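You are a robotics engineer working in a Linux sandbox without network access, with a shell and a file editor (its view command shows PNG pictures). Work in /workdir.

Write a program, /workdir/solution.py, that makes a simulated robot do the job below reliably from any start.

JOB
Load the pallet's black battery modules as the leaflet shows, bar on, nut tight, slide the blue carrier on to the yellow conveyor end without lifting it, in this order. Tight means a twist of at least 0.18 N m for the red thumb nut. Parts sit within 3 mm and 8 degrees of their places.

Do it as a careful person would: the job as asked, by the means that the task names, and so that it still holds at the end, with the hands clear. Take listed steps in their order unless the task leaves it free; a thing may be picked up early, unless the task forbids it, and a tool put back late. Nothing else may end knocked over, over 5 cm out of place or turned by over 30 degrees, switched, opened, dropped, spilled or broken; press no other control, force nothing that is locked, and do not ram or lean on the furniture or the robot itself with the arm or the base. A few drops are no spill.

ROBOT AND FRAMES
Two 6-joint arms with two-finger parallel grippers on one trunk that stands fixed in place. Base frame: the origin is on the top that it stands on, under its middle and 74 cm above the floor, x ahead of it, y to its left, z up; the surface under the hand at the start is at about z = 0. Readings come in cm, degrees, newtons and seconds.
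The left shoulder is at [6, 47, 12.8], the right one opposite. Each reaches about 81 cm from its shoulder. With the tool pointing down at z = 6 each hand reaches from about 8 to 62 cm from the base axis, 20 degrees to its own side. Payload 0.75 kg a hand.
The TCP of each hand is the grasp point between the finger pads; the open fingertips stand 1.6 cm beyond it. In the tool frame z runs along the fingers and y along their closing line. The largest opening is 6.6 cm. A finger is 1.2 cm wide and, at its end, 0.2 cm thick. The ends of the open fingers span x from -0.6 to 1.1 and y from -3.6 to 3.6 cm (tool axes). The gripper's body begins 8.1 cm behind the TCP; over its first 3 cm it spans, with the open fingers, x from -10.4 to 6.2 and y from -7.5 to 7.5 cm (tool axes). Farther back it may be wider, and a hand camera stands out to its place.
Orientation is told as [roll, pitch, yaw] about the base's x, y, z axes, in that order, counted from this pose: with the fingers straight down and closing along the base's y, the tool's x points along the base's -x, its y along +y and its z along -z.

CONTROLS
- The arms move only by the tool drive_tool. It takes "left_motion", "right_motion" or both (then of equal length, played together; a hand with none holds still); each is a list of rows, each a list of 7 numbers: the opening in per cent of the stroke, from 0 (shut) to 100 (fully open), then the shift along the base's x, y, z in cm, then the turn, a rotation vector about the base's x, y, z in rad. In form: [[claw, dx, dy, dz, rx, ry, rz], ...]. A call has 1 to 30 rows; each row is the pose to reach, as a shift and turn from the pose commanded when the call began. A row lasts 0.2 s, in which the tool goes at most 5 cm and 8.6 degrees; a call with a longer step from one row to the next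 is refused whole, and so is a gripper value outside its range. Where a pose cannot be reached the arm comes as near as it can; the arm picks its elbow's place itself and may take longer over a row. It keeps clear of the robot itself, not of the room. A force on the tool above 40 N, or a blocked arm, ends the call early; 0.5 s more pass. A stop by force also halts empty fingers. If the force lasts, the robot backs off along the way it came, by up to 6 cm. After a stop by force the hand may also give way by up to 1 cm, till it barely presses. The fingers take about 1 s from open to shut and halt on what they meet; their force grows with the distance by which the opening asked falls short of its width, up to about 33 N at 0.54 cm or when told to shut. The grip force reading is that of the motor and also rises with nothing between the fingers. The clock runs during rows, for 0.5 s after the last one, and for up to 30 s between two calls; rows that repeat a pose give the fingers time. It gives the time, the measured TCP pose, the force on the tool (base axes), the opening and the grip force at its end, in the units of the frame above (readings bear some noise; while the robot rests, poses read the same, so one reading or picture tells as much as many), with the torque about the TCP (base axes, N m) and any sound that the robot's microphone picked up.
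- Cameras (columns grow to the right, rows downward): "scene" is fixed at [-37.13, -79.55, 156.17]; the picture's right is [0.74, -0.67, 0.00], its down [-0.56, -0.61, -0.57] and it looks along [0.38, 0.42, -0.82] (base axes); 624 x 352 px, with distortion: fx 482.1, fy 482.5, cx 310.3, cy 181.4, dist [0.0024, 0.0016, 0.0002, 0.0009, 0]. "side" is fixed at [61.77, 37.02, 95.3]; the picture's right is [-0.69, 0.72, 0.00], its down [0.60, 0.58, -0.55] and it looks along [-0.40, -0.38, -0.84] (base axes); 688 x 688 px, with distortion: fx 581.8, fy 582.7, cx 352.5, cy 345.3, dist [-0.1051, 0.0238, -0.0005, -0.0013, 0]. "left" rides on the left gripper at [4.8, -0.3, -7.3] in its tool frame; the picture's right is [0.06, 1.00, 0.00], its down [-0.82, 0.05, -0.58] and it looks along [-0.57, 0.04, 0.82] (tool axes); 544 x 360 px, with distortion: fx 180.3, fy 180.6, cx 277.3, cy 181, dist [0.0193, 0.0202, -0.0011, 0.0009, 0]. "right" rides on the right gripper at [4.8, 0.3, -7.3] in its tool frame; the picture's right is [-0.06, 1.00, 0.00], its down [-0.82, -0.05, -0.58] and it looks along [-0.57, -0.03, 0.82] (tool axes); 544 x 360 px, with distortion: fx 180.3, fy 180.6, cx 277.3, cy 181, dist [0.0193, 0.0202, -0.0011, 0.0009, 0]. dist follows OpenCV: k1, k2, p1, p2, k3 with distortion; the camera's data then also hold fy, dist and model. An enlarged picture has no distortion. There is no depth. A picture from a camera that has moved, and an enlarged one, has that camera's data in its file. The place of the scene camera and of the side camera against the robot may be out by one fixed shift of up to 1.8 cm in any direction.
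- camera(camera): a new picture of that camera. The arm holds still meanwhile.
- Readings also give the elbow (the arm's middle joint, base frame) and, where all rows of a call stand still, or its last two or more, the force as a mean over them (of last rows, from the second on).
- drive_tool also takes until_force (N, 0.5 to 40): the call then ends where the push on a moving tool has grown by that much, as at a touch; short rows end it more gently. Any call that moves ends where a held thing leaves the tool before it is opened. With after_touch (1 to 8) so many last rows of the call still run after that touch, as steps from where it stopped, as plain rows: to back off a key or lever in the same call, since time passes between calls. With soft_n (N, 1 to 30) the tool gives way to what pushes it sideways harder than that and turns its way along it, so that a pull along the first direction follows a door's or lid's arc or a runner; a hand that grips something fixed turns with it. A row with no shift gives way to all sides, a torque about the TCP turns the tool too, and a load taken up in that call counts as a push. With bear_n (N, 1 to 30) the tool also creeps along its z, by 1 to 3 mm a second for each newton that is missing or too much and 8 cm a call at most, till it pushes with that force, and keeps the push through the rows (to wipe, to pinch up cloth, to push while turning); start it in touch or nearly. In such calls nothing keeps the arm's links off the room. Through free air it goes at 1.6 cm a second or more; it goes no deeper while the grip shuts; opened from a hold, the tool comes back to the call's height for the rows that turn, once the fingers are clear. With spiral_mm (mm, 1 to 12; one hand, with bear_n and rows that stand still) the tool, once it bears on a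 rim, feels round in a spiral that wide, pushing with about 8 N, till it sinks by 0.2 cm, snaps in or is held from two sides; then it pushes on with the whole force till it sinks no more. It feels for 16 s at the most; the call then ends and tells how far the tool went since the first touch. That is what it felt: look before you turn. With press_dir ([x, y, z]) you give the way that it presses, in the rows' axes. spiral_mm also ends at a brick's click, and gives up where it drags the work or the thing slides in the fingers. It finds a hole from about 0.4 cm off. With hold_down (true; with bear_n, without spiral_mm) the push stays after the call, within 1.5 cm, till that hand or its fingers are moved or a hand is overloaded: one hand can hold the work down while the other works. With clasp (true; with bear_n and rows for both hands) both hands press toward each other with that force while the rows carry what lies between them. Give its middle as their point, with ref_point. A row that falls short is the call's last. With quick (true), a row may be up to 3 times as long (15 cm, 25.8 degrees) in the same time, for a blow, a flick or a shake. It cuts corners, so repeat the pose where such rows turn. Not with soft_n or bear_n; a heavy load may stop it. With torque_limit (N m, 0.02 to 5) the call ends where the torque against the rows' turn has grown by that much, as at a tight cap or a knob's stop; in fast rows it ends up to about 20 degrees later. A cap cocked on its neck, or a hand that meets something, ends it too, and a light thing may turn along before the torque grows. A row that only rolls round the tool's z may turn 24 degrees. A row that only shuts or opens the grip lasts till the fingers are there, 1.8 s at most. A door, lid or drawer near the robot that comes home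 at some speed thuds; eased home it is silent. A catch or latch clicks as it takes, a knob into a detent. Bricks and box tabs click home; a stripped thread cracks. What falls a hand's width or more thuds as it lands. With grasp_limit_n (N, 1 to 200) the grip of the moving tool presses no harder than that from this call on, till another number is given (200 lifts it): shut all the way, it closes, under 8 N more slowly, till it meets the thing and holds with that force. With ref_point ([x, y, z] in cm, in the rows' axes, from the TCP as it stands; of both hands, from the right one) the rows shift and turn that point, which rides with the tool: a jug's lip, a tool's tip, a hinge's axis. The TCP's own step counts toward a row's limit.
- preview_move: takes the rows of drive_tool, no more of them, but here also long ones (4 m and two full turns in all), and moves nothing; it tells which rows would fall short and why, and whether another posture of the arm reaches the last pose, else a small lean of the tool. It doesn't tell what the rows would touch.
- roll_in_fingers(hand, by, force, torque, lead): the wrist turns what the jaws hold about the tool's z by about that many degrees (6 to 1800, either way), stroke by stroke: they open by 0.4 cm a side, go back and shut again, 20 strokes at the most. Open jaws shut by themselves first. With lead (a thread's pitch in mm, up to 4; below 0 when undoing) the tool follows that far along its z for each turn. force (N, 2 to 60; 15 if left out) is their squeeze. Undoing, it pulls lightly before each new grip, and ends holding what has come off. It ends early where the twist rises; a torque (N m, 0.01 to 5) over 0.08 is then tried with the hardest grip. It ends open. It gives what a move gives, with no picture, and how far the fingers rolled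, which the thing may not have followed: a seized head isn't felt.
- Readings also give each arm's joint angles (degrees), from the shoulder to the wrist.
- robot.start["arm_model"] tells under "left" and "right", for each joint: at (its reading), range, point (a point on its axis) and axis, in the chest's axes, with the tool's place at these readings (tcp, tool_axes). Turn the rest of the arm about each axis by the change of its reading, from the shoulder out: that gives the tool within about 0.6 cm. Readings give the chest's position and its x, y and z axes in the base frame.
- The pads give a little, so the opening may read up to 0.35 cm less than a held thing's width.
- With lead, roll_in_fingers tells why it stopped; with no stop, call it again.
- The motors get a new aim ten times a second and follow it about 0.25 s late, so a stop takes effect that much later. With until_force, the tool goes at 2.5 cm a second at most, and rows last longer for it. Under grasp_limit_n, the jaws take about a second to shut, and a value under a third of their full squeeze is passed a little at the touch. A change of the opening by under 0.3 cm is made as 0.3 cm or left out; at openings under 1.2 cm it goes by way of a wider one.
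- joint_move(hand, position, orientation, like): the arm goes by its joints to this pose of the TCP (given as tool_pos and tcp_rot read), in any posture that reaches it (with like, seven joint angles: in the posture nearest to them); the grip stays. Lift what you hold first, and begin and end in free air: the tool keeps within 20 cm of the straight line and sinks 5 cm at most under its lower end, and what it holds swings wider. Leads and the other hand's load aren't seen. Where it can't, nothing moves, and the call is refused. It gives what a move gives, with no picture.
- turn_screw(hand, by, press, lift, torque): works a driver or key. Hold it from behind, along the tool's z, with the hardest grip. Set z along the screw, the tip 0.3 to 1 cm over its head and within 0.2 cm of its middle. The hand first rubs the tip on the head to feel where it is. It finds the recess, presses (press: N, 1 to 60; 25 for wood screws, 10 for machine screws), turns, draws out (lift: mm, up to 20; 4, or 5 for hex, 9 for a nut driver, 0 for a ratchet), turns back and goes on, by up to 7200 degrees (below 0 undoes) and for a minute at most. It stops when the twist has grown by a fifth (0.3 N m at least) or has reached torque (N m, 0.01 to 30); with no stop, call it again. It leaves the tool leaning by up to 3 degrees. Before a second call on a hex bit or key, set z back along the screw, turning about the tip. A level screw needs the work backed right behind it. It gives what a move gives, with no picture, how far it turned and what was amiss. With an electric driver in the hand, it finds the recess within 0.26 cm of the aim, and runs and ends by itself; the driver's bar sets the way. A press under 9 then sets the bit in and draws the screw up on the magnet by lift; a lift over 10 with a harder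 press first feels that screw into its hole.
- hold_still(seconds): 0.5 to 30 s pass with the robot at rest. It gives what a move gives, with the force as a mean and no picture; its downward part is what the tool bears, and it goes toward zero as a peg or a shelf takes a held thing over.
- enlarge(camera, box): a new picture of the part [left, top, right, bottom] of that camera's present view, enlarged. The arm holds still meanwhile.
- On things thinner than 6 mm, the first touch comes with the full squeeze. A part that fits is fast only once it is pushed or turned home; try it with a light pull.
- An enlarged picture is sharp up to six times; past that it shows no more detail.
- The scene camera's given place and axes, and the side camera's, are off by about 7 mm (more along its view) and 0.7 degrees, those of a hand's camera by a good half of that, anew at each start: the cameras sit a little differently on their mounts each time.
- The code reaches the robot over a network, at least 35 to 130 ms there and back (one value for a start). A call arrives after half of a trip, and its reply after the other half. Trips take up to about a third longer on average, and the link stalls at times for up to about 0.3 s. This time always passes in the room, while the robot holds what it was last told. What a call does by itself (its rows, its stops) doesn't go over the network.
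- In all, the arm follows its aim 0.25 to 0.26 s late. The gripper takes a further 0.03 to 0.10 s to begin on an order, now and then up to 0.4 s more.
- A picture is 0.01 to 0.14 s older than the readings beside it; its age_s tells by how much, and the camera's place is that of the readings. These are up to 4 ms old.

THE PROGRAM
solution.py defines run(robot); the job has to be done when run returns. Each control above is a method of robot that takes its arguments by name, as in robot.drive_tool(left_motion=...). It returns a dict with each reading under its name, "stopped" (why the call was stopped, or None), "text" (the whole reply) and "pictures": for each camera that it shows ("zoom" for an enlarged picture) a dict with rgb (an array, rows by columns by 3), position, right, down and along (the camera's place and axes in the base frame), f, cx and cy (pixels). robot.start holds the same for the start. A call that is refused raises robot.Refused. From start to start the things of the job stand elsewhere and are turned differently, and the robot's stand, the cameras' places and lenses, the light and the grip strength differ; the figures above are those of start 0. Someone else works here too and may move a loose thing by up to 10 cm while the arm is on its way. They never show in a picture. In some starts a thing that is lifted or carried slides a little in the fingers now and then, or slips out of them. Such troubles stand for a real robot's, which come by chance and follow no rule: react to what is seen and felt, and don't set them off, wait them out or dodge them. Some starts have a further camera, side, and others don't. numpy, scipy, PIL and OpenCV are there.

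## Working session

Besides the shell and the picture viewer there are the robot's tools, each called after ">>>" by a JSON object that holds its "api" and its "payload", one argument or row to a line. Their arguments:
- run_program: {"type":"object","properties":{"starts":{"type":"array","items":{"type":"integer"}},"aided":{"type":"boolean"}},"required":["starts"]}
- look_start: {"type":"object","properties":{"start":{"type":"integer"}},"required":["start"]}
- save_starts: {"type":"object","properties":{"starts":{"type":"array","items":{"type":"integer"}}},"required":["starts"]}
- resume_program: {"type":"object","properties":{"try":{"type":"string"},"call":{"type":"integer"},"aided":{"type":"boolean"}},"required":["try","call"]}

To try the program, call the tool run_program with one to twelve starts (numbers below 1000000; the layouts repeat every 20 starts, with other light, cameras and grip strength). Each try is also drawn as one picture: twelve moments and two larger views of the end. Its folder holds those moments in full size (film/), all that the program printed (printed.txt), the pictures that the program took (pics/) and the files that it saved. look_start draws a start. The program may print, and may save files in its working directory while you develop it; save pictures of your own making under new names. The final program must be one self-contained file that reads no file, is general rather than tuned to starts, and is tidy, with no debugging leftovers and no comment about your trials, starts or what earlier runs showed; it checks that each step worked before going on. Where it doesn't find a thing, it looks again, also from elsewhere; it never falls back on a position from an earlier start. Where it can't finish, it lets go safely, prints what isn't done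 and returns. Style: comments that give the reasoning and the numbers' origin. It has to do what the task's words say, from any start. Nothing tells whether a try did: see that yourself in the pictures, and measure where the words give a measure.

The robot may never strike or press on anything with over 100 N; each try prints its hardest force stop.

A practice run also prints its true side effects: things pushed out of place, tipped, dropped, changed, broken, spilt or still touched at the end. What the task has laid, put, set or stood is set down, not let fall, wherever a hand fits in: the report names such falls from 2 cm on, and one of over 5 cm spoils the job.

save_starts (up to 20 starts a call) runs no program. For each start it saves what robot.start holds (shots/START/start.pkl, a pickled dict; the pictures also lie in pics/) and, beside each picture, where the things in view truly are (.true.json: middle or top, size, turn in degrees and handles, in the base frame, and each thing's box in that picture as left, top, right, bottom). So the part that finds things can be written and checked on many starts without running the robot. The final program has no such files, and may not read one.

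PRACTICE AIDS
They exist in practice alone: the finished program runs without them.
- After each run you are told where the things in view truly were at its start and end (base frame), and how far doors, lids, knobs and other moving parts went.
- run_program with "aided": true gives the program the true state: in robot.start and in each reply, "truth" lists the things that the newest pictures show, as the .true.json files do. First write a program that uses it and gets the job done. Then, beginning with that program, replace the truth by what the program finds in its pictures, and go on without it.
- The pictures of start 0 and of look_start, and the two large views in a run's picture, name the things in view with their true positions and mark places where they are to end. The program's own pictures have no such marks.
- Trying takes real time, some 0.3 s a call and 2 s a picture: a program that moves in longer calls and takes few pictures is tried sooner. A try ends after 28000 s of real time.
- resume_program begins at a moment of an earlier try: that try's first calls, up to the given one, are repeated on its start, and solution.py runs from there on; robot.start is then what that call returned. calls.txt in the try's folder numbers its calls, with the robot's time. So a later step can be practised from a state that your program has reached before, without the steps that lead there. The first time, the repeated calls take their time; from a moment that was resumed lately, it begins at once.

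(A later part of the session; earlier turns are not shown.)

View /workdir/v/a.png

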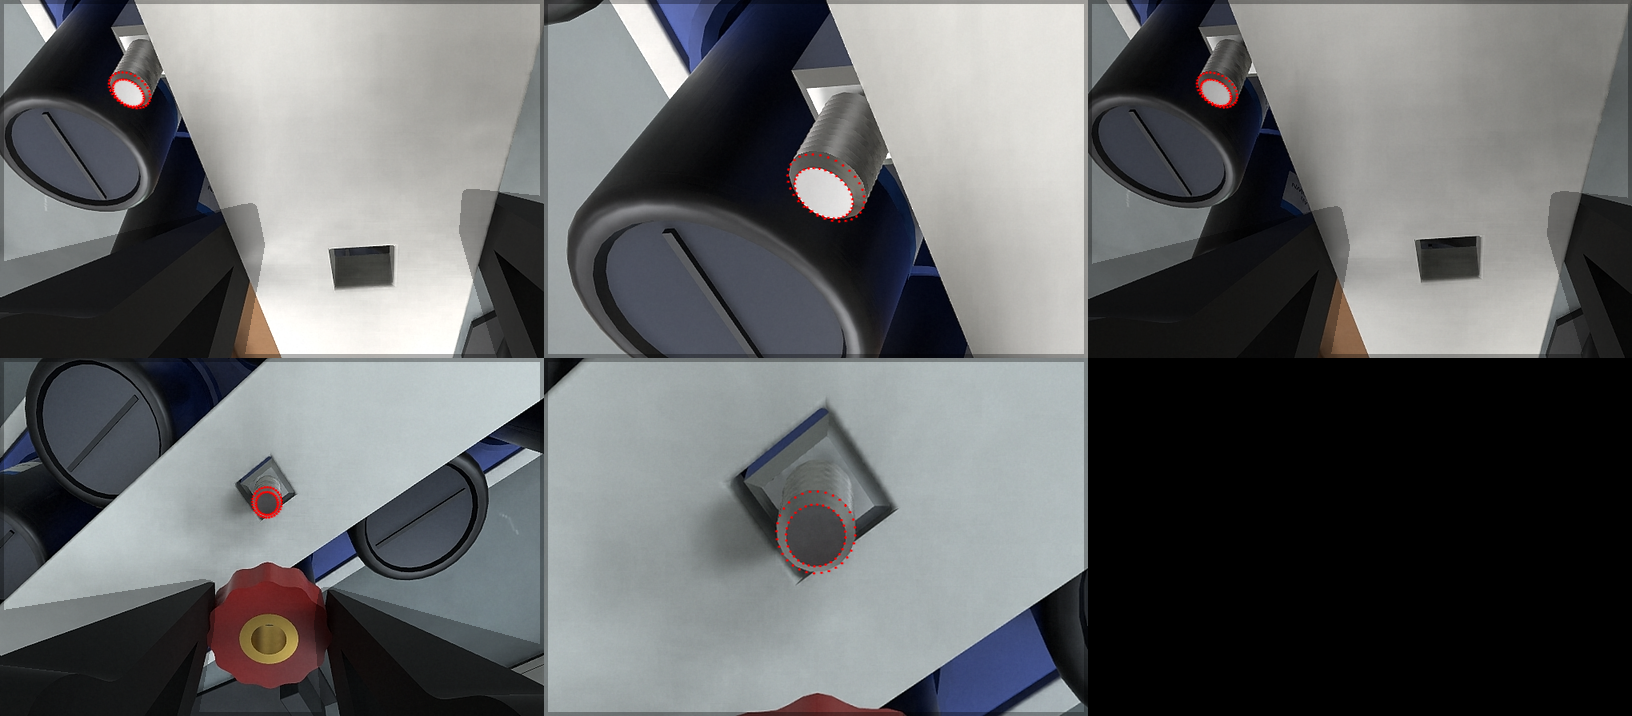

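```bash
cd /workdir && ls && wc -l src/*.py && cat build.sh && cat src/a_base.py src/b_vision.py
```

```text
__pycache__
build.sh
dev
mont.py
pics
runs
shots
solution.py
src
src_old1
start0
tools_summary.py
v
  126 src/a_base.py
  257 src/b_vision.py
  287 src/c_arm.py
  154 src/d_parts.py
  190 src/e_cell.py
  203 src/f_handler.py
  210 src/g_job.py
 1427 total
#!/bin/bash
# build.sh [shim]  -> solution.py
cd /workdir
cat src/[a-z]_*.py > dev/sol.py
if [ -n "$1" ]; then cat dev/sol.py "$@" > solution.py; else cp dev/sol.py solution.py; fi
python3 -m py_compile solution.py
"""Load the battery modules into the carrier, clamp them and send the carrier down the conveyor.

The fits are far tighter (0.5 to 0.8 mm a side) than the arms' readings are true (1 cm, 3
degrees). So each arm first calibrates itself on the carrier's pocket rims, and every grasp and
every insertion is aimed with an enlarged picture of the hand's camera, taken just before it.
Lengths are in cm, poses are 4 x 4 matrices in the base frame unless another frame is named.
"""
import cv2
import numpy as np
from numpy.linalg import inv, norm
from scipy.optimize import least_squares
from scipy.spatial.transform import Rotation

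# ---------------------------------------------------------------------------------------------
# The parts' own measures, triangulated from enlarged pictures. Where they stand is never assumed.

# Carrier frame: on the post's axis, level with the pocket rims, y along the conveyor.
RIM_Z = 7.05                        # height of the rims over the bench
RIM_IN, RIM_OUT = 2.563, 2.8        # radii of a rim's flat top; inside it lies a 2 mm lead-in
POCKET_DEPTH = 1.57
# The leaflet's order: the far row (step 2), then the near row (step 3).
POCKETS = [(x, y) for x in (4.0, -4.0) for y in (-9.9, -3.3, 3.3, 9.9)]
PLATE = (7.5, 13.5)                 # half width and half length
STUD_TOP = 9.44
STUD_R, STUD_FLAT = 0.4, 0.3        # radii of the M8 stud and of its flat end, inside a 45 degree chamfer
POST_R = 0.85                       # round the corners of the 1.2 cm square post
RAIL_IN, RAIL_X, RAIL_Z = 7.6, 8.45, 5.6    # the conveyor's inner and outer half widths, its height
STOP_T, STOP_Z = 1.2, 6.8           # thickness and height of the yellow end stop
# Module frame: middle of its top, the lid's line along y, the label toward -x. The leaflet shows
# all lines along the bar, so a loaded module has the carrier's axes.
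MODULE_R, MODULE_H = 2.3, 8.6
LID_R, LID_Z = 1.745, -0.2          # the lid lies sunk ...
LIP_R, LIP_Z = 1.84, -0.02          # ... inside this lip
SEAT_Z = MODULE_H - POCKET_DEPTH    # top of a seated module, in the carrier frame
TRAY_TOP = 12.6                     # top of a module that stands in the pallet's tray
# Bar frame: middle of its top face, y along it. Nut frame: middle of its top face.
BAR_W, BAR_L, BAR_T, BAR_HOLE = 5.0, 24.4, 1.0, 1.3
NUT_R, NUT_H, BRASS_R, BORE_R = 1.5, 1.4, 0.727, 0.426
NUT_FREE = 0.65                     # so far the nut slips over the stud before its thread begins
REST_Z = 5.0                        # the rest that holds the bar and the nut ready

# The gripper, in the tool frame.
STROKE = 6.6
TIP_X, TIP_Z = (-0.19, 0.8), 1.5    # the two corners of a fingertip, as the hand's camera sees them
PAD_X = 0.3                         # the middle of a pad
SQUEEZE = 0.9                       # asked this far under a thing's width, the grip is at its hardest
MAST_R = 5.0                        # the foot of the robot's own mast, at the origin
UP = np.array([0.0, 0.0, 1.0])
DOWN = np.diag([-1.0, 1.0, -1.0])   # the tool's axes with the fingers straight down


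class Trouble(Exception):
    """The job can't go on."""


class Mishap(Exception):
    """A step went wrong: see how things stand, and try again."""


# ---------------------------------------------------------------------------------------------
# Poses

def rot(vector):
    return cv2.Rodrigues(np.asarray(vector, float))[0]


def about_z(degrees):
    return rot(UP * np.radians(degrees))


def frame(axes=np.eye(3), place=(0, 0, 0)):
    pose = np.eye(4)
    pose[:3, :3], pose[:3, 3] = axes, place
    return pose


def at(pose, points):
    return np.asarray(points, float) @ pose[:3, :3].T + pose[:3, 3]


def gap(a, b):
    """Shift and rotation vector that lead from pose a to pose b."""
    turn = Rotation.from_matrix(b[:3, :3] @ a[:3, :3].T).as_rotvec()
    return np.concatenate([b[:3, 3] - a[:3, 3], turn])


def shifted(pose, step):
    return frame(rot(step[3:]) @ pose[:3, :3], pose[:3, 3] + step[:3])


def raised(pose, height):
    return frame(pose[:3, :3], pose[:3, 3] + UP * height)


def heading(pose):
    """Turn about the vertical in degrees, taken from y, which a lean of the tool leaves level."""
    return np.degrees(np.arctan2(-pose[0, 1], pose[1, 1]))


def levelled(pose):
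    return frame(about_z(heading(pose)), pose[:3, 3])


def tilt(pose):
    return np.degrees(np.arccos(np.clip(abs(pose[2, 2]), 0, 1)))


def apart(a, b):
    """Level distance between two poses."""
    return norm(a[:2, 3] - b[:2, 3])


def tool_axes(yaw, lean=0.0):
    """Fingers down, turned by yaw, and leaning forward about their closing line for more reach."""
    return about_z(yaw) @ rot([0, -np.radians(lean), 0]) @ DOWN


def unit(v):
    return v / np.maximum(norm(v, axis=-1, keepdims=True), 1e-9)


def spread(level, height, lean, yaw):
    """Covariance of a pose from its standard deviations in cm and degrees."""
    return np.diag(np.array([level, level, height, *np.radians([lean, lean, yaw])]) ** 2)


# ---------------------------------------------------------------------------------------------
# Vision. A thing is modelled by its edges: each row holds a point, the edge's direction there and
# the direction toward the brighter side. Edges hold under any exposure and colour cast.

def sample(image, pixels):
    pixels = np.asarray(pixels, np.float32)
    grid = pixels.reshape(-1, pixels.shape[-2], 2)
    values = cv2.remap(image, grid, None, cv2.INTER_LINEAR, borderMode=cv2.BORDER_REPLICATE)
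    return values.reshape(pixels.shape[:-1] + image.shape[2:])


def told_pose(picture):
    axes = np.array([picture["right"], picture["down"], picture["along"]]).T
    return frame(Rotation.from_matrix(axes).as_matrix(), picture["position"])


class View:
    """A picture with its camera's pose; `free` is 1 where no finger or border is in the way."""

    def __init__(self, picture, pose):
        self.pose = pose
        self.rgb = np.asarray(picture["rgb"], np.float32)
        self.grey = cv2.GaussianBlur(self.rgb.mean(axis=2), (0, 0), 0.7)
        self.bluish = cv2.GaussianBlur(5 * (self.rgb[..., 2] - self.rgb[..., 0]), (0, 0), 1.3)
        self.green = cv2.GaussianBlur(self.rgb[..., 1], (0, 0), 0.7)
        self.yellowish = cv2.GaussianBlur(self.rgb[..., 1] - self.rgb[..., 2], (0, 0), 1.0)
        self.focus = np.array([picture["f"], picture.get("fy", picture["f"])])
        self.centre = np.array([picture["cx"], picture["cy"]])
        self.dist = np.array(picture.get("dist", np.zeros(5)), float)
        self.free = np.zeros(self.grey.shape, np.float32)
        self.free[4:-4, 4:-4] = 1

    def pix(self, points, pose=None):
        local = at(inv(self.pose if pose is None else pose), points)
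        depth = np.maximum(local[..., 2], 0.5)
        x, y = np.clip(local[..., 0] / depth, -4, 4), np.clip(local[..., 1] / depth, -4, 4)
        k1, k2, p1, p2, k3 = self.dist
        r2 = x * x + y * y
        gain = 1 + r2 * (k1 + r2 * (k2 + r2 * k3))
        bent = [x * gain + 2 * p1 * x * y + p2 * (r2 + 2 * x * x),
                y * gain + p1 * (r2 + 2 * y * y) + 2 * p2 * x * y]
        return np.stack(bent, axis=-1) * self.focus + self.centre

    def shows(self, points):
        return sample(self.free, self.pix(points)) > 0.99

    def cover(self, points):
        """Mark what lies behind the convex hull of these points as hidden."""
        hull = cv2.convexHull(np.rint(np.clip(self.pix(points), -3e4, 3e4)).astype(np.int32))
        cv2.fillConvexPoly(self.free, hull, 0)
        cv2.polylines(self.free, [hull], True, 0, 7)

    def flat(self, pose, reach, per_cm):
        """The pixels of a square of pose's xy plane, for a picture of it as from straight above."""
        steps = np.arange(-round(reach * per_cm), round(reach * per_cm) + 1) / per_cm
        grid = np.stack(np.broadcast_arrays(steps[None, :], steps[:, None], 0.0), axis=-1)
        return self.pix(at(pose, grid))

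    def eye(self, pose):
        """The camera's place in a thing's frame."""
        return at(inv(pose), self.pose[:3, 3])


def circle(centre, radius, count, brighter):
    """brighter is 1 where the outside is the brighter side, -1 where the inside is."""
    angle = (np.arange(count) + 0.5) * 2 * np.pi / count
    out = np.c_[np.cos(angle), np.sin(angle), np.zeros(count)]
    return np.c_[np.asarray(centre) + radius * out, np.cross(UP, out), out * brighter]


def line(a, b, count, brighter):
    a, b = np.asarray(a, float), np.asarray(b, float)
    part = (np.arange(count)[:, None] + 0.5) / count
    return np.c_[a + part * (b - a), np.tile(unit(b - a), (count, 1)), np.tile(brighter, (count, 1))]


def rectangle(half_x, half_y, z, counts, brighter):
    """counts: points on each side along x and on each side along y."""
    return np.vstack(
        [line((-half_x, s * half_y, z), (half_x, s * half_y, z), counts[0], (0, s * brighter, 0))
         for s in (-1, 1)]
        + [line((s * half_x, -half_y, z), (s * half_x, half_y, z), counts[1], (s * brighter, 0, 0))
           for s in (-1, 1)])


def unhidden(view, pose, edges, cylinders):
    """The edges that no cylinder (pose of its top, radius, length) hides from the camera."""
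    keep = np.ones(len(edges), bool)
    for top, radius, length in cylinders:
        start = at(inv(top) @ pose, edges[:, :3])
        ray = view.eye(top) - start
        rise = np.where(abs(ray[:, 2]) < 1e-6, 1e-6, ray[:, 2])
        ends = np.sort([(-length - 0.1 - start[:, 2]) / rise, (0.1 - start[:, 2]) / rise], axis=0)
        low, high = np.maximum(ends[0], 0), np.minimum(ends[1], 1)
        nearest = -(start[:, :2] * ray[:, :2]).sum(1) / ((ray[:, :2] ** 2).sum(1) + 1e-9)
        miss = norm(start[:, :2] + np.clip(nearest, low, high)[:, None] * ray[:, :2], axis=1)
        keep &= (low > high) | (miss > radius + 0.1)
    return edges[keep]


def seek(images, pixels, normals, width):
    """Offset (to a fraction of a pixel) and strength of the best step up along each normal."""
    steps = np.arange(-width - 1, width + 1.01, 0.5)
    along = normals[:, ::-1] * [1, -1]
    across = pixels[:, None] + steps[:, None] * normals[:, None]
    profile = np.array([sum(sample(image, across + k * along[:, None]) for k in (-1.2, 0, 1.2)) / 3
                        for image in images])
    slope, steps = (profile[..., 2:] - profile[..., :-2]).max(axis=0), steps[2:-2]
    inner = slope[:, 1:-1]
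    peak = (inner >= slope[:, 2:]) & (inner >= slope[:, :-2])
    best = np.argmax(np.sqrt(np.maximum(inner, 0)) * peak * np.exp(-0.5 * (steps / width) ** 2), 1)
    row = np.arange(len(slope))
    a, b, c = slope[row, best], slope[row, best + 1], slope[row, best + 2]
    return steps[best] + 0.25 * (a - c) / np.minimum(a - 2 * b + c, -1e-6), b * peak[row, best]


class Fit:
    """A fitted pose; `count` edge points, `share` of those in sight, lie on an edge."""

    def __init__(self, pose, share=0.0, count=0, weight=np.zeros((6, 6))):
        self.pose, self.share, self.count, self.weight = pose, share, count, weight


def track(view, expected, cov, edges, start=None, widths=(6, 4, 3, 2, 2, 1.5), images=None):
    """Pull a pose on to the picture's edges, in narrowing bands; cov keeps it near `expected`."""
    pose = expected if start is None else start
    prior = inv(cov)
    for width in widths:
        seen = edges[view.shows(at(pose, edges[:, :3]))] if len(edges) else edges
        if len(seen) < 8:
            return Fit(pose)
        points = seen[:, :3]
        pixels = view.pix(at(pose, points))
        normals = unit(view.pix(at(pose, points + 0.01 * seen[:, 3:6])) - pixels)[:, ::-1] * [1, -1]
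        bright = view.pix(at(pose, points + 0.01 * seen[:, 6:9])) - pixels
        normals *= np.sign((bright * normals).sum(1))[:, None]
        offset, strength = seek(images or [view.grey], pixels, normals, width)
        trust = np.clip((strength - 1.5) / 4, 0, 1)         # grain makes slopes of 1 to 2 levels
        jac = np.array([((view.pix(at(shifted(pose, step), points)) - pixels) * normals).sum(1)
                        for step in np.eye(6) * 1e-3]).T * 1e3
        step = np.zeros(6)
        for _ in range(4):
            miss = (offset - jac @ step) / (0.25 * width)
            weights = trust / (1 + miss ** 2) ** 2 / (0.5 * width) ** 2
            weight = jac.T @ (jac * weights[:, None])
            pull = jac.T @ (weights * offset) - prior @ gap(expected, pose)
            step = np.linalg.solve(weight + prior, pull)
        pose = shifted(pose, step)
    good = (trust > 0.3) & (abs(offset - jac @ step) < 0.6 * width)
    return Fit(pose, good.mean(), int(good.sum()), weight)


def scan(view, pose, edges, reach, per_cm, turns=(0,), scales=(1,), top=3, images=None):
    """Best places for a flat thing within `reach` of a pose, as starts for track().

    The picture is rectified to the thing's plane, and the edges' directions are matched at every
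    place in it. A scale other than 1 stands for a thing that is nearer to the camera or farther.
    """
    height = np.median(edges[:, 2])
    rim = int(norm(edges[:, :2], axis=1).max() * max(scales) * per_cm) + 3
    half = int(reach * per_cm)
    pixels = view.flat(pose @ frame(place=UP * height), (rim + half) / per_cm, per_cm)
    flats = [cv2.GaussianBlur(sample(image, pixels), (0, 0), 0.7) for image in images or [view.grey]]
    free = sample(view.free, pixels)
    gx, gy = (np.array([cv2.Sobel(flat, -1, dx, 1 - dx) / 8 for flat in flats]) for dx in (1, 0))
    size = np.hypot(gx, gy) + 1.5
    answers = []
    for angle in np.arange(16) * np.pi / 8:
        agree = np.maximum(((gx * np.cos(angle) + gy * np.sin(angle)) / size).max(axis=0), 0) ** 4 * free
        agree = cv2.dilate(agree.astype(np.float32), np.ones((3, 3), np.uint8))
        # An edge in plain sight that isn't there counts against a place; a hidden one doesn't.
        answers.append(cv2.GaussianBlur(agree - 0.15 * free, (0, 0), 0.8))
    found = []
    for turn in turns:
        sides = edges[:, 6:9] @ about_z(turn).T
        bins = np.rint(np.arctan2(sides[:, 1], sides[:, 0]) * 8 / np.pi).astype(int) % 16
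        for scale in scales:
            cells = np.rint(edges[:, :3] @ about_z(turn).T * scale * per_cm).astype(int) + rim
            score = sum(answers[b][y:y + 2 * half + 1, x:x + 2 * half + 1]
                        for (x, y, _), b in zip(cells, bins)) / len(edges)
            peaks = (score == cv2.dilate(score, np.ones((9, 9), np.uint8))) & (score > 0.02)
            found += [(score[y, x], (x - half) / per_cm, (y - half) / per_cm, turn, scale)
                      for y, x in zip(*np.nonzero(peaks))]
    places, starts = [], []
    for _, x, y, turn, scale in sorted(found, reverse=True):
        if all(np.hypot(x - a, y - b) > 0.8 for a, b in places):
            start = pose @ frame(about_z(turn), (x, y, 0))
            start[:3, 3] += (at(start, UP * height) - view.pose[:3, 3]) * (1 / scale - 1)
            places.append((x, y))
            starts.append(start)
            if len(starts) == top:
                break
    return starts


def best_of(fits):
    """Edges that are missed count against a fit: a row of pockets also fits one pocket further on."""
    return max(fits, key=lambda fit: fit.count * (2 - 1 / max(fit.share, 0.5)), default=Fit(np.eye(4)))


def blobs(view, middle, reach, test):
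    """Patches of a colour on a level plane, the largest first, as (area, outline points)."""
    per_cm = 4
    pixels = view.flat(frame(place=middle), reach, per_cm)
    mask = test(*np.moveaxis(sample(view.rgb, pixels), -1, 0)) & (sample(view.free, pixels) > 0.99)
    mask = cv2.morphologyEx(mask.astype(np.uint8), cv2.MORPH_OPEN, np.ones((3, 3), np.uint8))
    outlines = cv2.findContours(mask, cv2.RETR_EXTERNAL, cv2.CHAIN_APPROX_NONE)[0]
    patches = [(cv2.contourArea(o) / per_cm ** 2, o[:, 0] / per_cm - reach + np.asarray(middle)[:2])
               for o in outlines]
    return sorted(patches, key=lambda patch: -patch[0])


def long_axis_pose(outline, height):
    """Pose of the smallest rectangle round an outline, its long side along y."""
    (x, y), (a, b), angle = cv2.minAreaRect(outline.astype(np.float32))
    yaw = (angle + (90 if a > b else 0) + 90) % 180 - 90
    return frame(about_z(yaw), (x, y, height))


def is_blue(r, g, b):
    return (b > 1.45 * r) & (b > 1.25 * g) & (b > 35)


def is_red(r, g, b):
    return (r > 1.7 * g) & (r > 1.5 * b) & (r > 60)


def is_brown(r, g, b):
    return (r > 1.12 * g) & (r > 1.35 * b) & (g > b) & (r > 35)


def rim_edges(count):
    return np.vstack([circle((x, y, 0), radius, count, brighter) for x, y in POCKETS
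                      for radius, brighter in ((RIM_IN, 1), (RIM_OUT, -1))])


def end_edges():
    """The yellow rails and the back of the stop, in the frame of a carrier that has arrived."""
    z, back = RAIL_Z - RIM_Z, -PLATE[1] - STOP_T
    rails = [line((side * x, 1 - PLATE[1], z), (side * x, PLATE[1], z), 24, (side * inward, 0, 0))
             for side in (-1, 1) for x, inward in ((RAIL_IN, 1), (RAIL_X, -1))]
    stop = line((-RAIL_IN, back, STOP_Z - RIM_Z), (RAIL_IN, back, STOP_Z - RIM_Z), 48, (0, 1, 0))
    return np.vstack(rails + [stop])


def finger_edges(width):
    """Outline of both fingertips, which are darker than nearly anything behind them."""
    edges = []
    for side in (-1, 1):
        back, front = (np.array([x, side * width / 2, TIP_Z]) for x in TIP_X)
        outer = front + (0, side * 0.25, 0)
        edges += [line(back, front, 10, (0, -side, 0)),
                  line(back, back + 2 * np.array([-0.355, side * 0.1, -1]), 16, (0, -side, 0)),
                  line(outer, outer + 1.2 * np.array([0.215, side * 0.41, -1]), 16, (1, 0, 0.5))]
    return np.vstack(edges)
```

```bash
cd /workdir && cat src/c_arm.py
```

```text
# ---------------------------------------------------------------------------------------------
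# The arms

def finger_points(width, side, length=9.6):
    """Points on a finger: a wedge that grows from its tip to the size given for the body."""
    return np.array([(x, side * (width / 2 + y), TIP_Z - h)
                     for h in np.arange(0, length + 0.01, 0.4)
                     for x in np.linspace(TIP_X[0] - 0.2 * h, TIP_X[1] + (0.22 if h < 6 else 0.33) * h, 4)
                     for y in (0, 0.2 + 0.43 * h)])


def gripper_points(width):
    """The fingers, and the undersides of their rail, of the front mount and of the camera."""
    rail = [(x, y, -8.1) for x in (-3.5, 0, 3.5) for y in np.linspace(-7.5, 7.5, 11)]
    mount = [(x, y, -8.1) for x in np.linspace(-10.4, 6.2, 12) for y in (-3, 0, 3)]
    camera = [(x, y, -6.2) for x in (3.5, 6.2) for y in (-1.5, 1.5)]
    return np.vstack([finger_points(width, -1), finger_points(width, 1), rail, mount, camera])


def clearance(points, pillars):
    """Least distance of points from upright pillars (x, y, radius, top)."""
    pillars = np.asarray(pillars, float)
    aside = norm(points[:, None, :2] - pillars[:, :2], axis=2) - pillars[:, 2]
    return np.maximum(aside, points[:, None, 2] - pillars[:, 3]).min()


class Arm:
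    """One arm. Its poses are true ones: the readings' joint angles plus calibrated offsets."""

    JOINTS = [0, 1, 3, 4, 5, 6]     # the readings list seven angles; the third joint doesn't exist
    # Friction leaves each joint this far behind its command (measured by small steps to and fro).
    BAND = np.radians([0.12, 1.0, 0.45, 0.12, 0.2, 0.16])
    # Gravity bends the shoulder and the elbow by this much for each cm of lever, and for each N held.
    SAG, LOAD_SAG = np.radians([[0, 0.02, 0.007, 0, 0, 0], [0, 0.0014, 0.0028, 0, 0, 0]])

    def __init__(self, robot, side):
        self.robot, self.side = robot, side
        self.sign = 1 if side == "left" else -1
        model, chest = robot.start["arm_model"][side], np.array(robot.start["chest position"])
        self.zero = np.radians(model["at"])[self.JOINTS]
        self.limits = np.radians(model["range"])[self.JOINTS]
        self.limits[2, 0] = np.radians(14)      # the elbow is straight at 11 degrees: never flip it
        self.points = np.array(model["point"])[self.JOINTS] + chest
        self.axes = unit(np.array(model["axis"])[self.JOINTS])
        self.tool = frame(Rotation.from_matrix(np.array(model["tool_axes"]).T).as_matrix(),
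                          np.array(model["tcp"]) + chest)
        self.offset = np.zeros(6)
        self.slack = np.zeros(6)                # where each joint stands in its friction band
        self.opening = STROKE                   # the opening asked for
        self.pressed = False                    # whether the command lies beyond something touched
        self.unsure = False                     # whether a stop has left the command ill known
        self.held, self.in_hand = None, None    # the part in the fingers, and its pose in the tool frame
        self.read(robot.start)
        self.command = self.q                   # the joint angles of the pose last commanded
        picture = robot.start["pictures"].get(side) or robot.camera(camera=side)["pictures"][side]
        self.told_mount = inv(self.forward(self.q)) @ told_pose(picture)
        self.mount = self.told_mount
        self.whole = View(picture, told_pose(picture))

    def forward(self, q, jacobian=False):
        pose, axes, points = np.eye(4), [], []
        for axis, point, angle in zip(self.axes, self.points, q - self.zero):
            axes.append(pose[:3, :3] @ axis)
            points.append(at(pose, point))
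            turn = rot(axis * angle)
            pose = pose @ frame(turn, point - turn @ point)
        pose = pose @ self.tool
        if jacobian:
            return pose, np.c_[np.cross(axes, pose[:3, 3] - np.array(points)), axes].T
        return pose

    def inverse(self, pose, q):
        """Joint angles near q for a pose, and by how much they miss it."""
        weights = np.array([1, 1, 1, 20, 20, 20])   # a turn counts as at the 20 cm of the hand
        for _ in range(40):
            now, jac = self.forward(q, jacobian=True)
            miss, jac = gap(now, pose) * weights, jac * weights[:, None]
            if norm(miss) < 1e-3:
                break
            step = np.linalg.solve(jac.T @ jac + np.eye(6) * (0.05 + 2 * norm(miss)), jac.T @ miss)
            q = np.clip(q + step, *self.limits.T)
        return q, norm(miss)

    def may_reach(self, pose):
        """A quick test: the wrist, 20 cm behind the TCP, gets 60.6 cm from the shoulder at most."""
        return (-126 <= self.sign * heading(pose) <= 51     # any two headings lie under 180 apart
                and norm(at(pose, (0, 0, -20)) - self.points[1]) < 60.6)

    def reaches(self, pose):
        """Whether the pose leaves the elbow and the wrist room for corrections."""
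        if not self.may_reach(pose):
            return False
        out = pose[:2, 3] - self.points[1, :2]
        waist = -self.sign * np.degrees(np.arctan2(out[1], out[0]))
        guess = np.radians([waist, 15, 70, 0, 95, waist + self.sign * heading(pose)])
        q, miss = self.inverse(pose, np.clip(guess, *self.limits.T))
        q = np.degrees(q)
        return miss < 0.02 and 27 < q[2] < 168 and 15 < q[4] < 122 and abs(q[5]) < 168

    def drawn_in(self, pose):
        """The pose, moved toward the shoulder as far as it takes to be reached."""
        inward = unit((self.points[1] - pose[:3, 3]) * [1, 1, 0])
        for distance in np.arange(0, 45, 1.5):
            nearer = frame(pose[:3, :3], pose[:3, 3] + inward * distance)
            if self.reaches(nearer):
                return nearer
        return None

    def read(self, reply):
        self.reply = reply
        turn = Rotation.from_euler("xyz", reply[self.side + "_tcp_rot"], degrees=True).as_matrix()
        told = frame(turn @ DOWN, reply[self.side + "_tool_pos"])
        # The pose is told more finely than the joint angles are.
        self.q = self.inverse(told, np.radians(reply[self.side + "_joint angles"])[self.JOINTS])[0]
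        self.width = reply[self.side + "_grip_width"]

    @property
    def pose(self):
        return self.forward(self.q + self.offset)

    @property
    def push(self):
        """The upward force on the tool, the joints' friction included."""
        return self.reply[self.side + "_ft_force"][2]

    def holding(self, pose):
        """The tool's pose that brings the held part to this one."""
        return pose @ inv(self.in_hand)

    def sag(self, q):
        weight = self.held.weight if self.held else 0
        return self.forward(q, jacobian=True)[1][2] * (self.SAG + weight * self.LOAD_SAG)

    def send(self, steps, command, **options):
        """Send steps as rows, with the opening asked for; gives why the call stopped, if it did."""
        rows = [[100 * self.opening / STROKE, *map(float, step)] for step in steps]
        self.read(self.robot.drive_tool(**{self.side + "_motion": rows}, **options))
        stopped, self.command = self.reply["stopped"], command
        if stopped:     # the command is now where the tool was, and the tool has sunk a little since
            self.command, self.slack, self.unsure = self.q + self.sag(self.q) / 2, np.zeros(6), True
        return stopped

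    def drive(self, commands):
        """Go through commanded joint angles, in rows within a row's limits of 5 cm and 8.6 degrees."""
        poses = [self.forward(self.command)]
        for pose in map(self.forward, commands):
            last = poses[-1]
            step = gap(last, pose)
            parts = int(max(norm(step[:3]) / 4.8, norm(step[3:]) / np.radians(8.2))) + 1
            poses += [shifted(last, step * k / parts) for k in range(1, parts + 1)]
        for first in range(0, len(poses) - 1, 30):
            stopped = self.send([gap(poses[first], pose) for pose in poses[first + 1:first + 31]], commands[-1])
            if self.held and not self.holds(self.held.width):
                self.held = None
                raise Mishap("it slipped out of the fingers")
            if stopped:
                raise Mishap(stopped)

    def roll(self, degrees, **options):
        """Turn the wrist alone, clockwise as seen from above; False if that was stopped."""
        axis = self.forward(self.command)[:3, 2]
        angles = np.radians(np.linspace(0, degrees, int(abs(degrees) / 23) + 2))
        command = self.command - self.sign * angles[-1] * np.eye(6)[5]
        return not self.send([(0, 0, 0, *axis * angle) for angle in angles], command, **options)

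    @property
    def wrist(self):
        """The wrist's angle in degrees, counted like roll()."""
        return -self.sign * np.degrees(self.command[5])

    def renew_command(self):
        """Rows count from the command, so after a stop it is set anew, by an absolute move."""
        pose = self.forward(self.command)
        angles = Rotation.from_matrix(pose[:3, :3] @ DOWN).as_euler("xyz", degrees=True)
        try:
            self.read(self.robot.joint_move(hand=self.side, position=pose[:3, 3].tolist(),
                                            orientation=angles.tolist()))
        except self.robot.Refused:
            return
        self.slack = np.clip(self.command - self.q - self.sag(self.q), -self.BAND, self.BAND)
        self.unsure, self.pressed = False, True

    def move(self, *waypoints, speed=4.0, pressing=False):
        """Go through the waypoints in straight lines, at `speed` cm a row.

        Each joint is commanded ahead by its sag, and by its friction band in the direction in
        which it moves. What these two leave unexplained here still holds after a short step.
        """
        q, slack, start, commands = self.q, self.slack, self.pose, []
        rest = 0 if self.pressed else self.command - q - slack - self.sag(q)
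        for goal in waypoints:
            step = gap(start, goal)
            length = max(norm(step[:3]), np.degrees(norm(step[3:])) / 1.8)
            pace = np.ones(int(length / speed) + (2 if length > 0.6 * speed else 1))
            pace[[0, -1]] = 0.5                 # gentle starts and stops keep the corners sharp
            for part in np.cumsum(pace) / pace.sum():
                ahead = self.inverse(shifted(start, step * part), q + self.offset)[0] - self.offset
                q, slack = ahead, np.clip(slack + 10 * (ahead - q), -self.BAND, self.BAND)
                rest = rest * np.exp(-max(length - 4, 0) / len(pace) / 8)
                commands.append(q + slack + self.sag(q) + rest)
            start = goal
        short = abs(q - self.q).max() < 0.05
        self.slack, self.pressed = slack, pressing
        self.drive(commands + commands[-1:])
        if short and not pressing:              # a joint that stayed put didn't cross its band
            self.slack = np.clip(slack + q - self.q, -self.BAND, self.BAND)

    def settle(self, goal, point=(0, 0, TIP_Z), within=0.06):
        """Correct until a point that rides with the tool is that near its place, sideways."""
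        for _ in range(4):
            miss = at(goal, point) - at(self.pose, point)
            turn = np.degrees(norm(gap(self.pose, goal)[3:]))
            if norm(miss[:2]) < within and abs(miss[2]) < 0.12 + 2 * within and turn < 0.5 + 4 * within:
                break
            if miss[2] < -0.5 and self.push > 15:
                raise Mishap("something is in the hand's way")
            self.move(goal)

    def press(self, goal, force):
        """Go down to a pose, and command ever deeper until the soft joints push with that force."""
        for depth in (0.35, 0.9, 1.5, 2.2):
            self.move(raised(goal, -depth), speed=1.0, pressing=True)
            if self.push > force:
                break

    def grip(self, opening):
        self.opening, self.held = min(opening, STROKE), None
        self.drive([self.command] * 3)

    def holds(self, width):
        return width - 0.55 < self.width < width + 0.3      # the pads give by up to 0.35 cm

    def look(self, points=None, margin=12, widest=340, past_fingers=True):
        """A picture from the hand: whole, or enlarged to what it holds of these points."""
        if points is None:
            picture = self.robot.camera(camera=self.side)["pictures"][self.side]
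        else:
            size = np.array(self.whole.grey.shape[::-1])
            pixels = np.clip(self.whole.pix(points, self.pose @ self.mount), 0, size)
            low, high = pixels.min(axis=0) - margin, pixels.max(axis=0) + margin
            # Past six times there is no more detail; under 1.6 times rims and grooves blur away.
            half = size / 2 * np.clip(((high - low) / size).max(), 1 / 6, widest / size[0])
            middle = np.clip((low + high) / 2, half, size - half)
            box = [int(round(x)) for x in (*(middle - half), *(middle + half))]
            picture = self.robot.enlarge(camera=self.side, box=box)["pictures"]["zoom"]
        self.q = self.inverse(told_pose(picture) @ inv(self.told_mount), self.q)[0]
        view = View(picture, self.pose @ self.mount)
        for side in (-1, 1) if past_fingers else ():
            view.cover(at(self.pose, finger_points(self.width, side, 7.2)))
        return view


def calibrate(arms, sights, fingers, carrier):
    """Fit the arms' joint offsets and camera mounts, and the carrier's place, to what was seen.

    sights: (arm, joint readings, carrier in the camera's frame, weight of that fit).
    fingers: for an arm, the tool in the camera's frame, as its fingertips show it.
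    """
    # What is known beforehand: offsets of about 2 degrees, mounts off by 4 mm and 0.4 degrees.
    sigma = np.concatenate([np.radians([2] * 6), [0.4] * 3, np.radians([0.4] * 3)])
    floor = spread(0.025, 0.025, 0.06, 0.05)        # what six offsets leave unexplained
    whiten = [np.linalg.cholesky(inv(inv(weight) + floor)).T for *_, weight in sights]
    finger_sigma = np.concatenate([[0.05, 0.04, 0.03], np.radians([1, 1, 0.25])])

    def unpack(x):
        parts = {arm: x[3 + 12 * k:15 + 12 * k] * sigma for k, arm in enumerate(arms)}
        place = frame(about_z(heading(carrier) + x[2]), (*(carrier[:2, 3] + x[:2]), RIM_Z))
        return place, {arm: (p[:6], shifted(arm.told_mount, p[6:])) for arm, p in parts.items()}

    def misses(x):
        place, models = unpack(x)
        rows = [x[:3] / 10, x[3:]]
        for (arm, q, seen, _), scale in zip(sights, whiten):
            offset, mount = models[arm]
            rows.append(scale @ gap(place, arm.forward(q + offset) @ mount @ seen))
        for arm, seen in fingers.items():
            rows.append(gap(np.eye(4), models[arm][1] @ seen) / finger_sigma)
        return np.concatenate(rows)

    fit = least_squares(misses, np.zeros(3 + 12 * len(arms)))
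    fit = least_squares(misses, fit.x, loss="soft_l1", f_scale=2)
    place, models = unpack(fit.x)
    for arm in arms:
        arm.offset, arm.mount = models[arm]
    return place, np.sqrt(np.mean(fit.fun ** 2))
```

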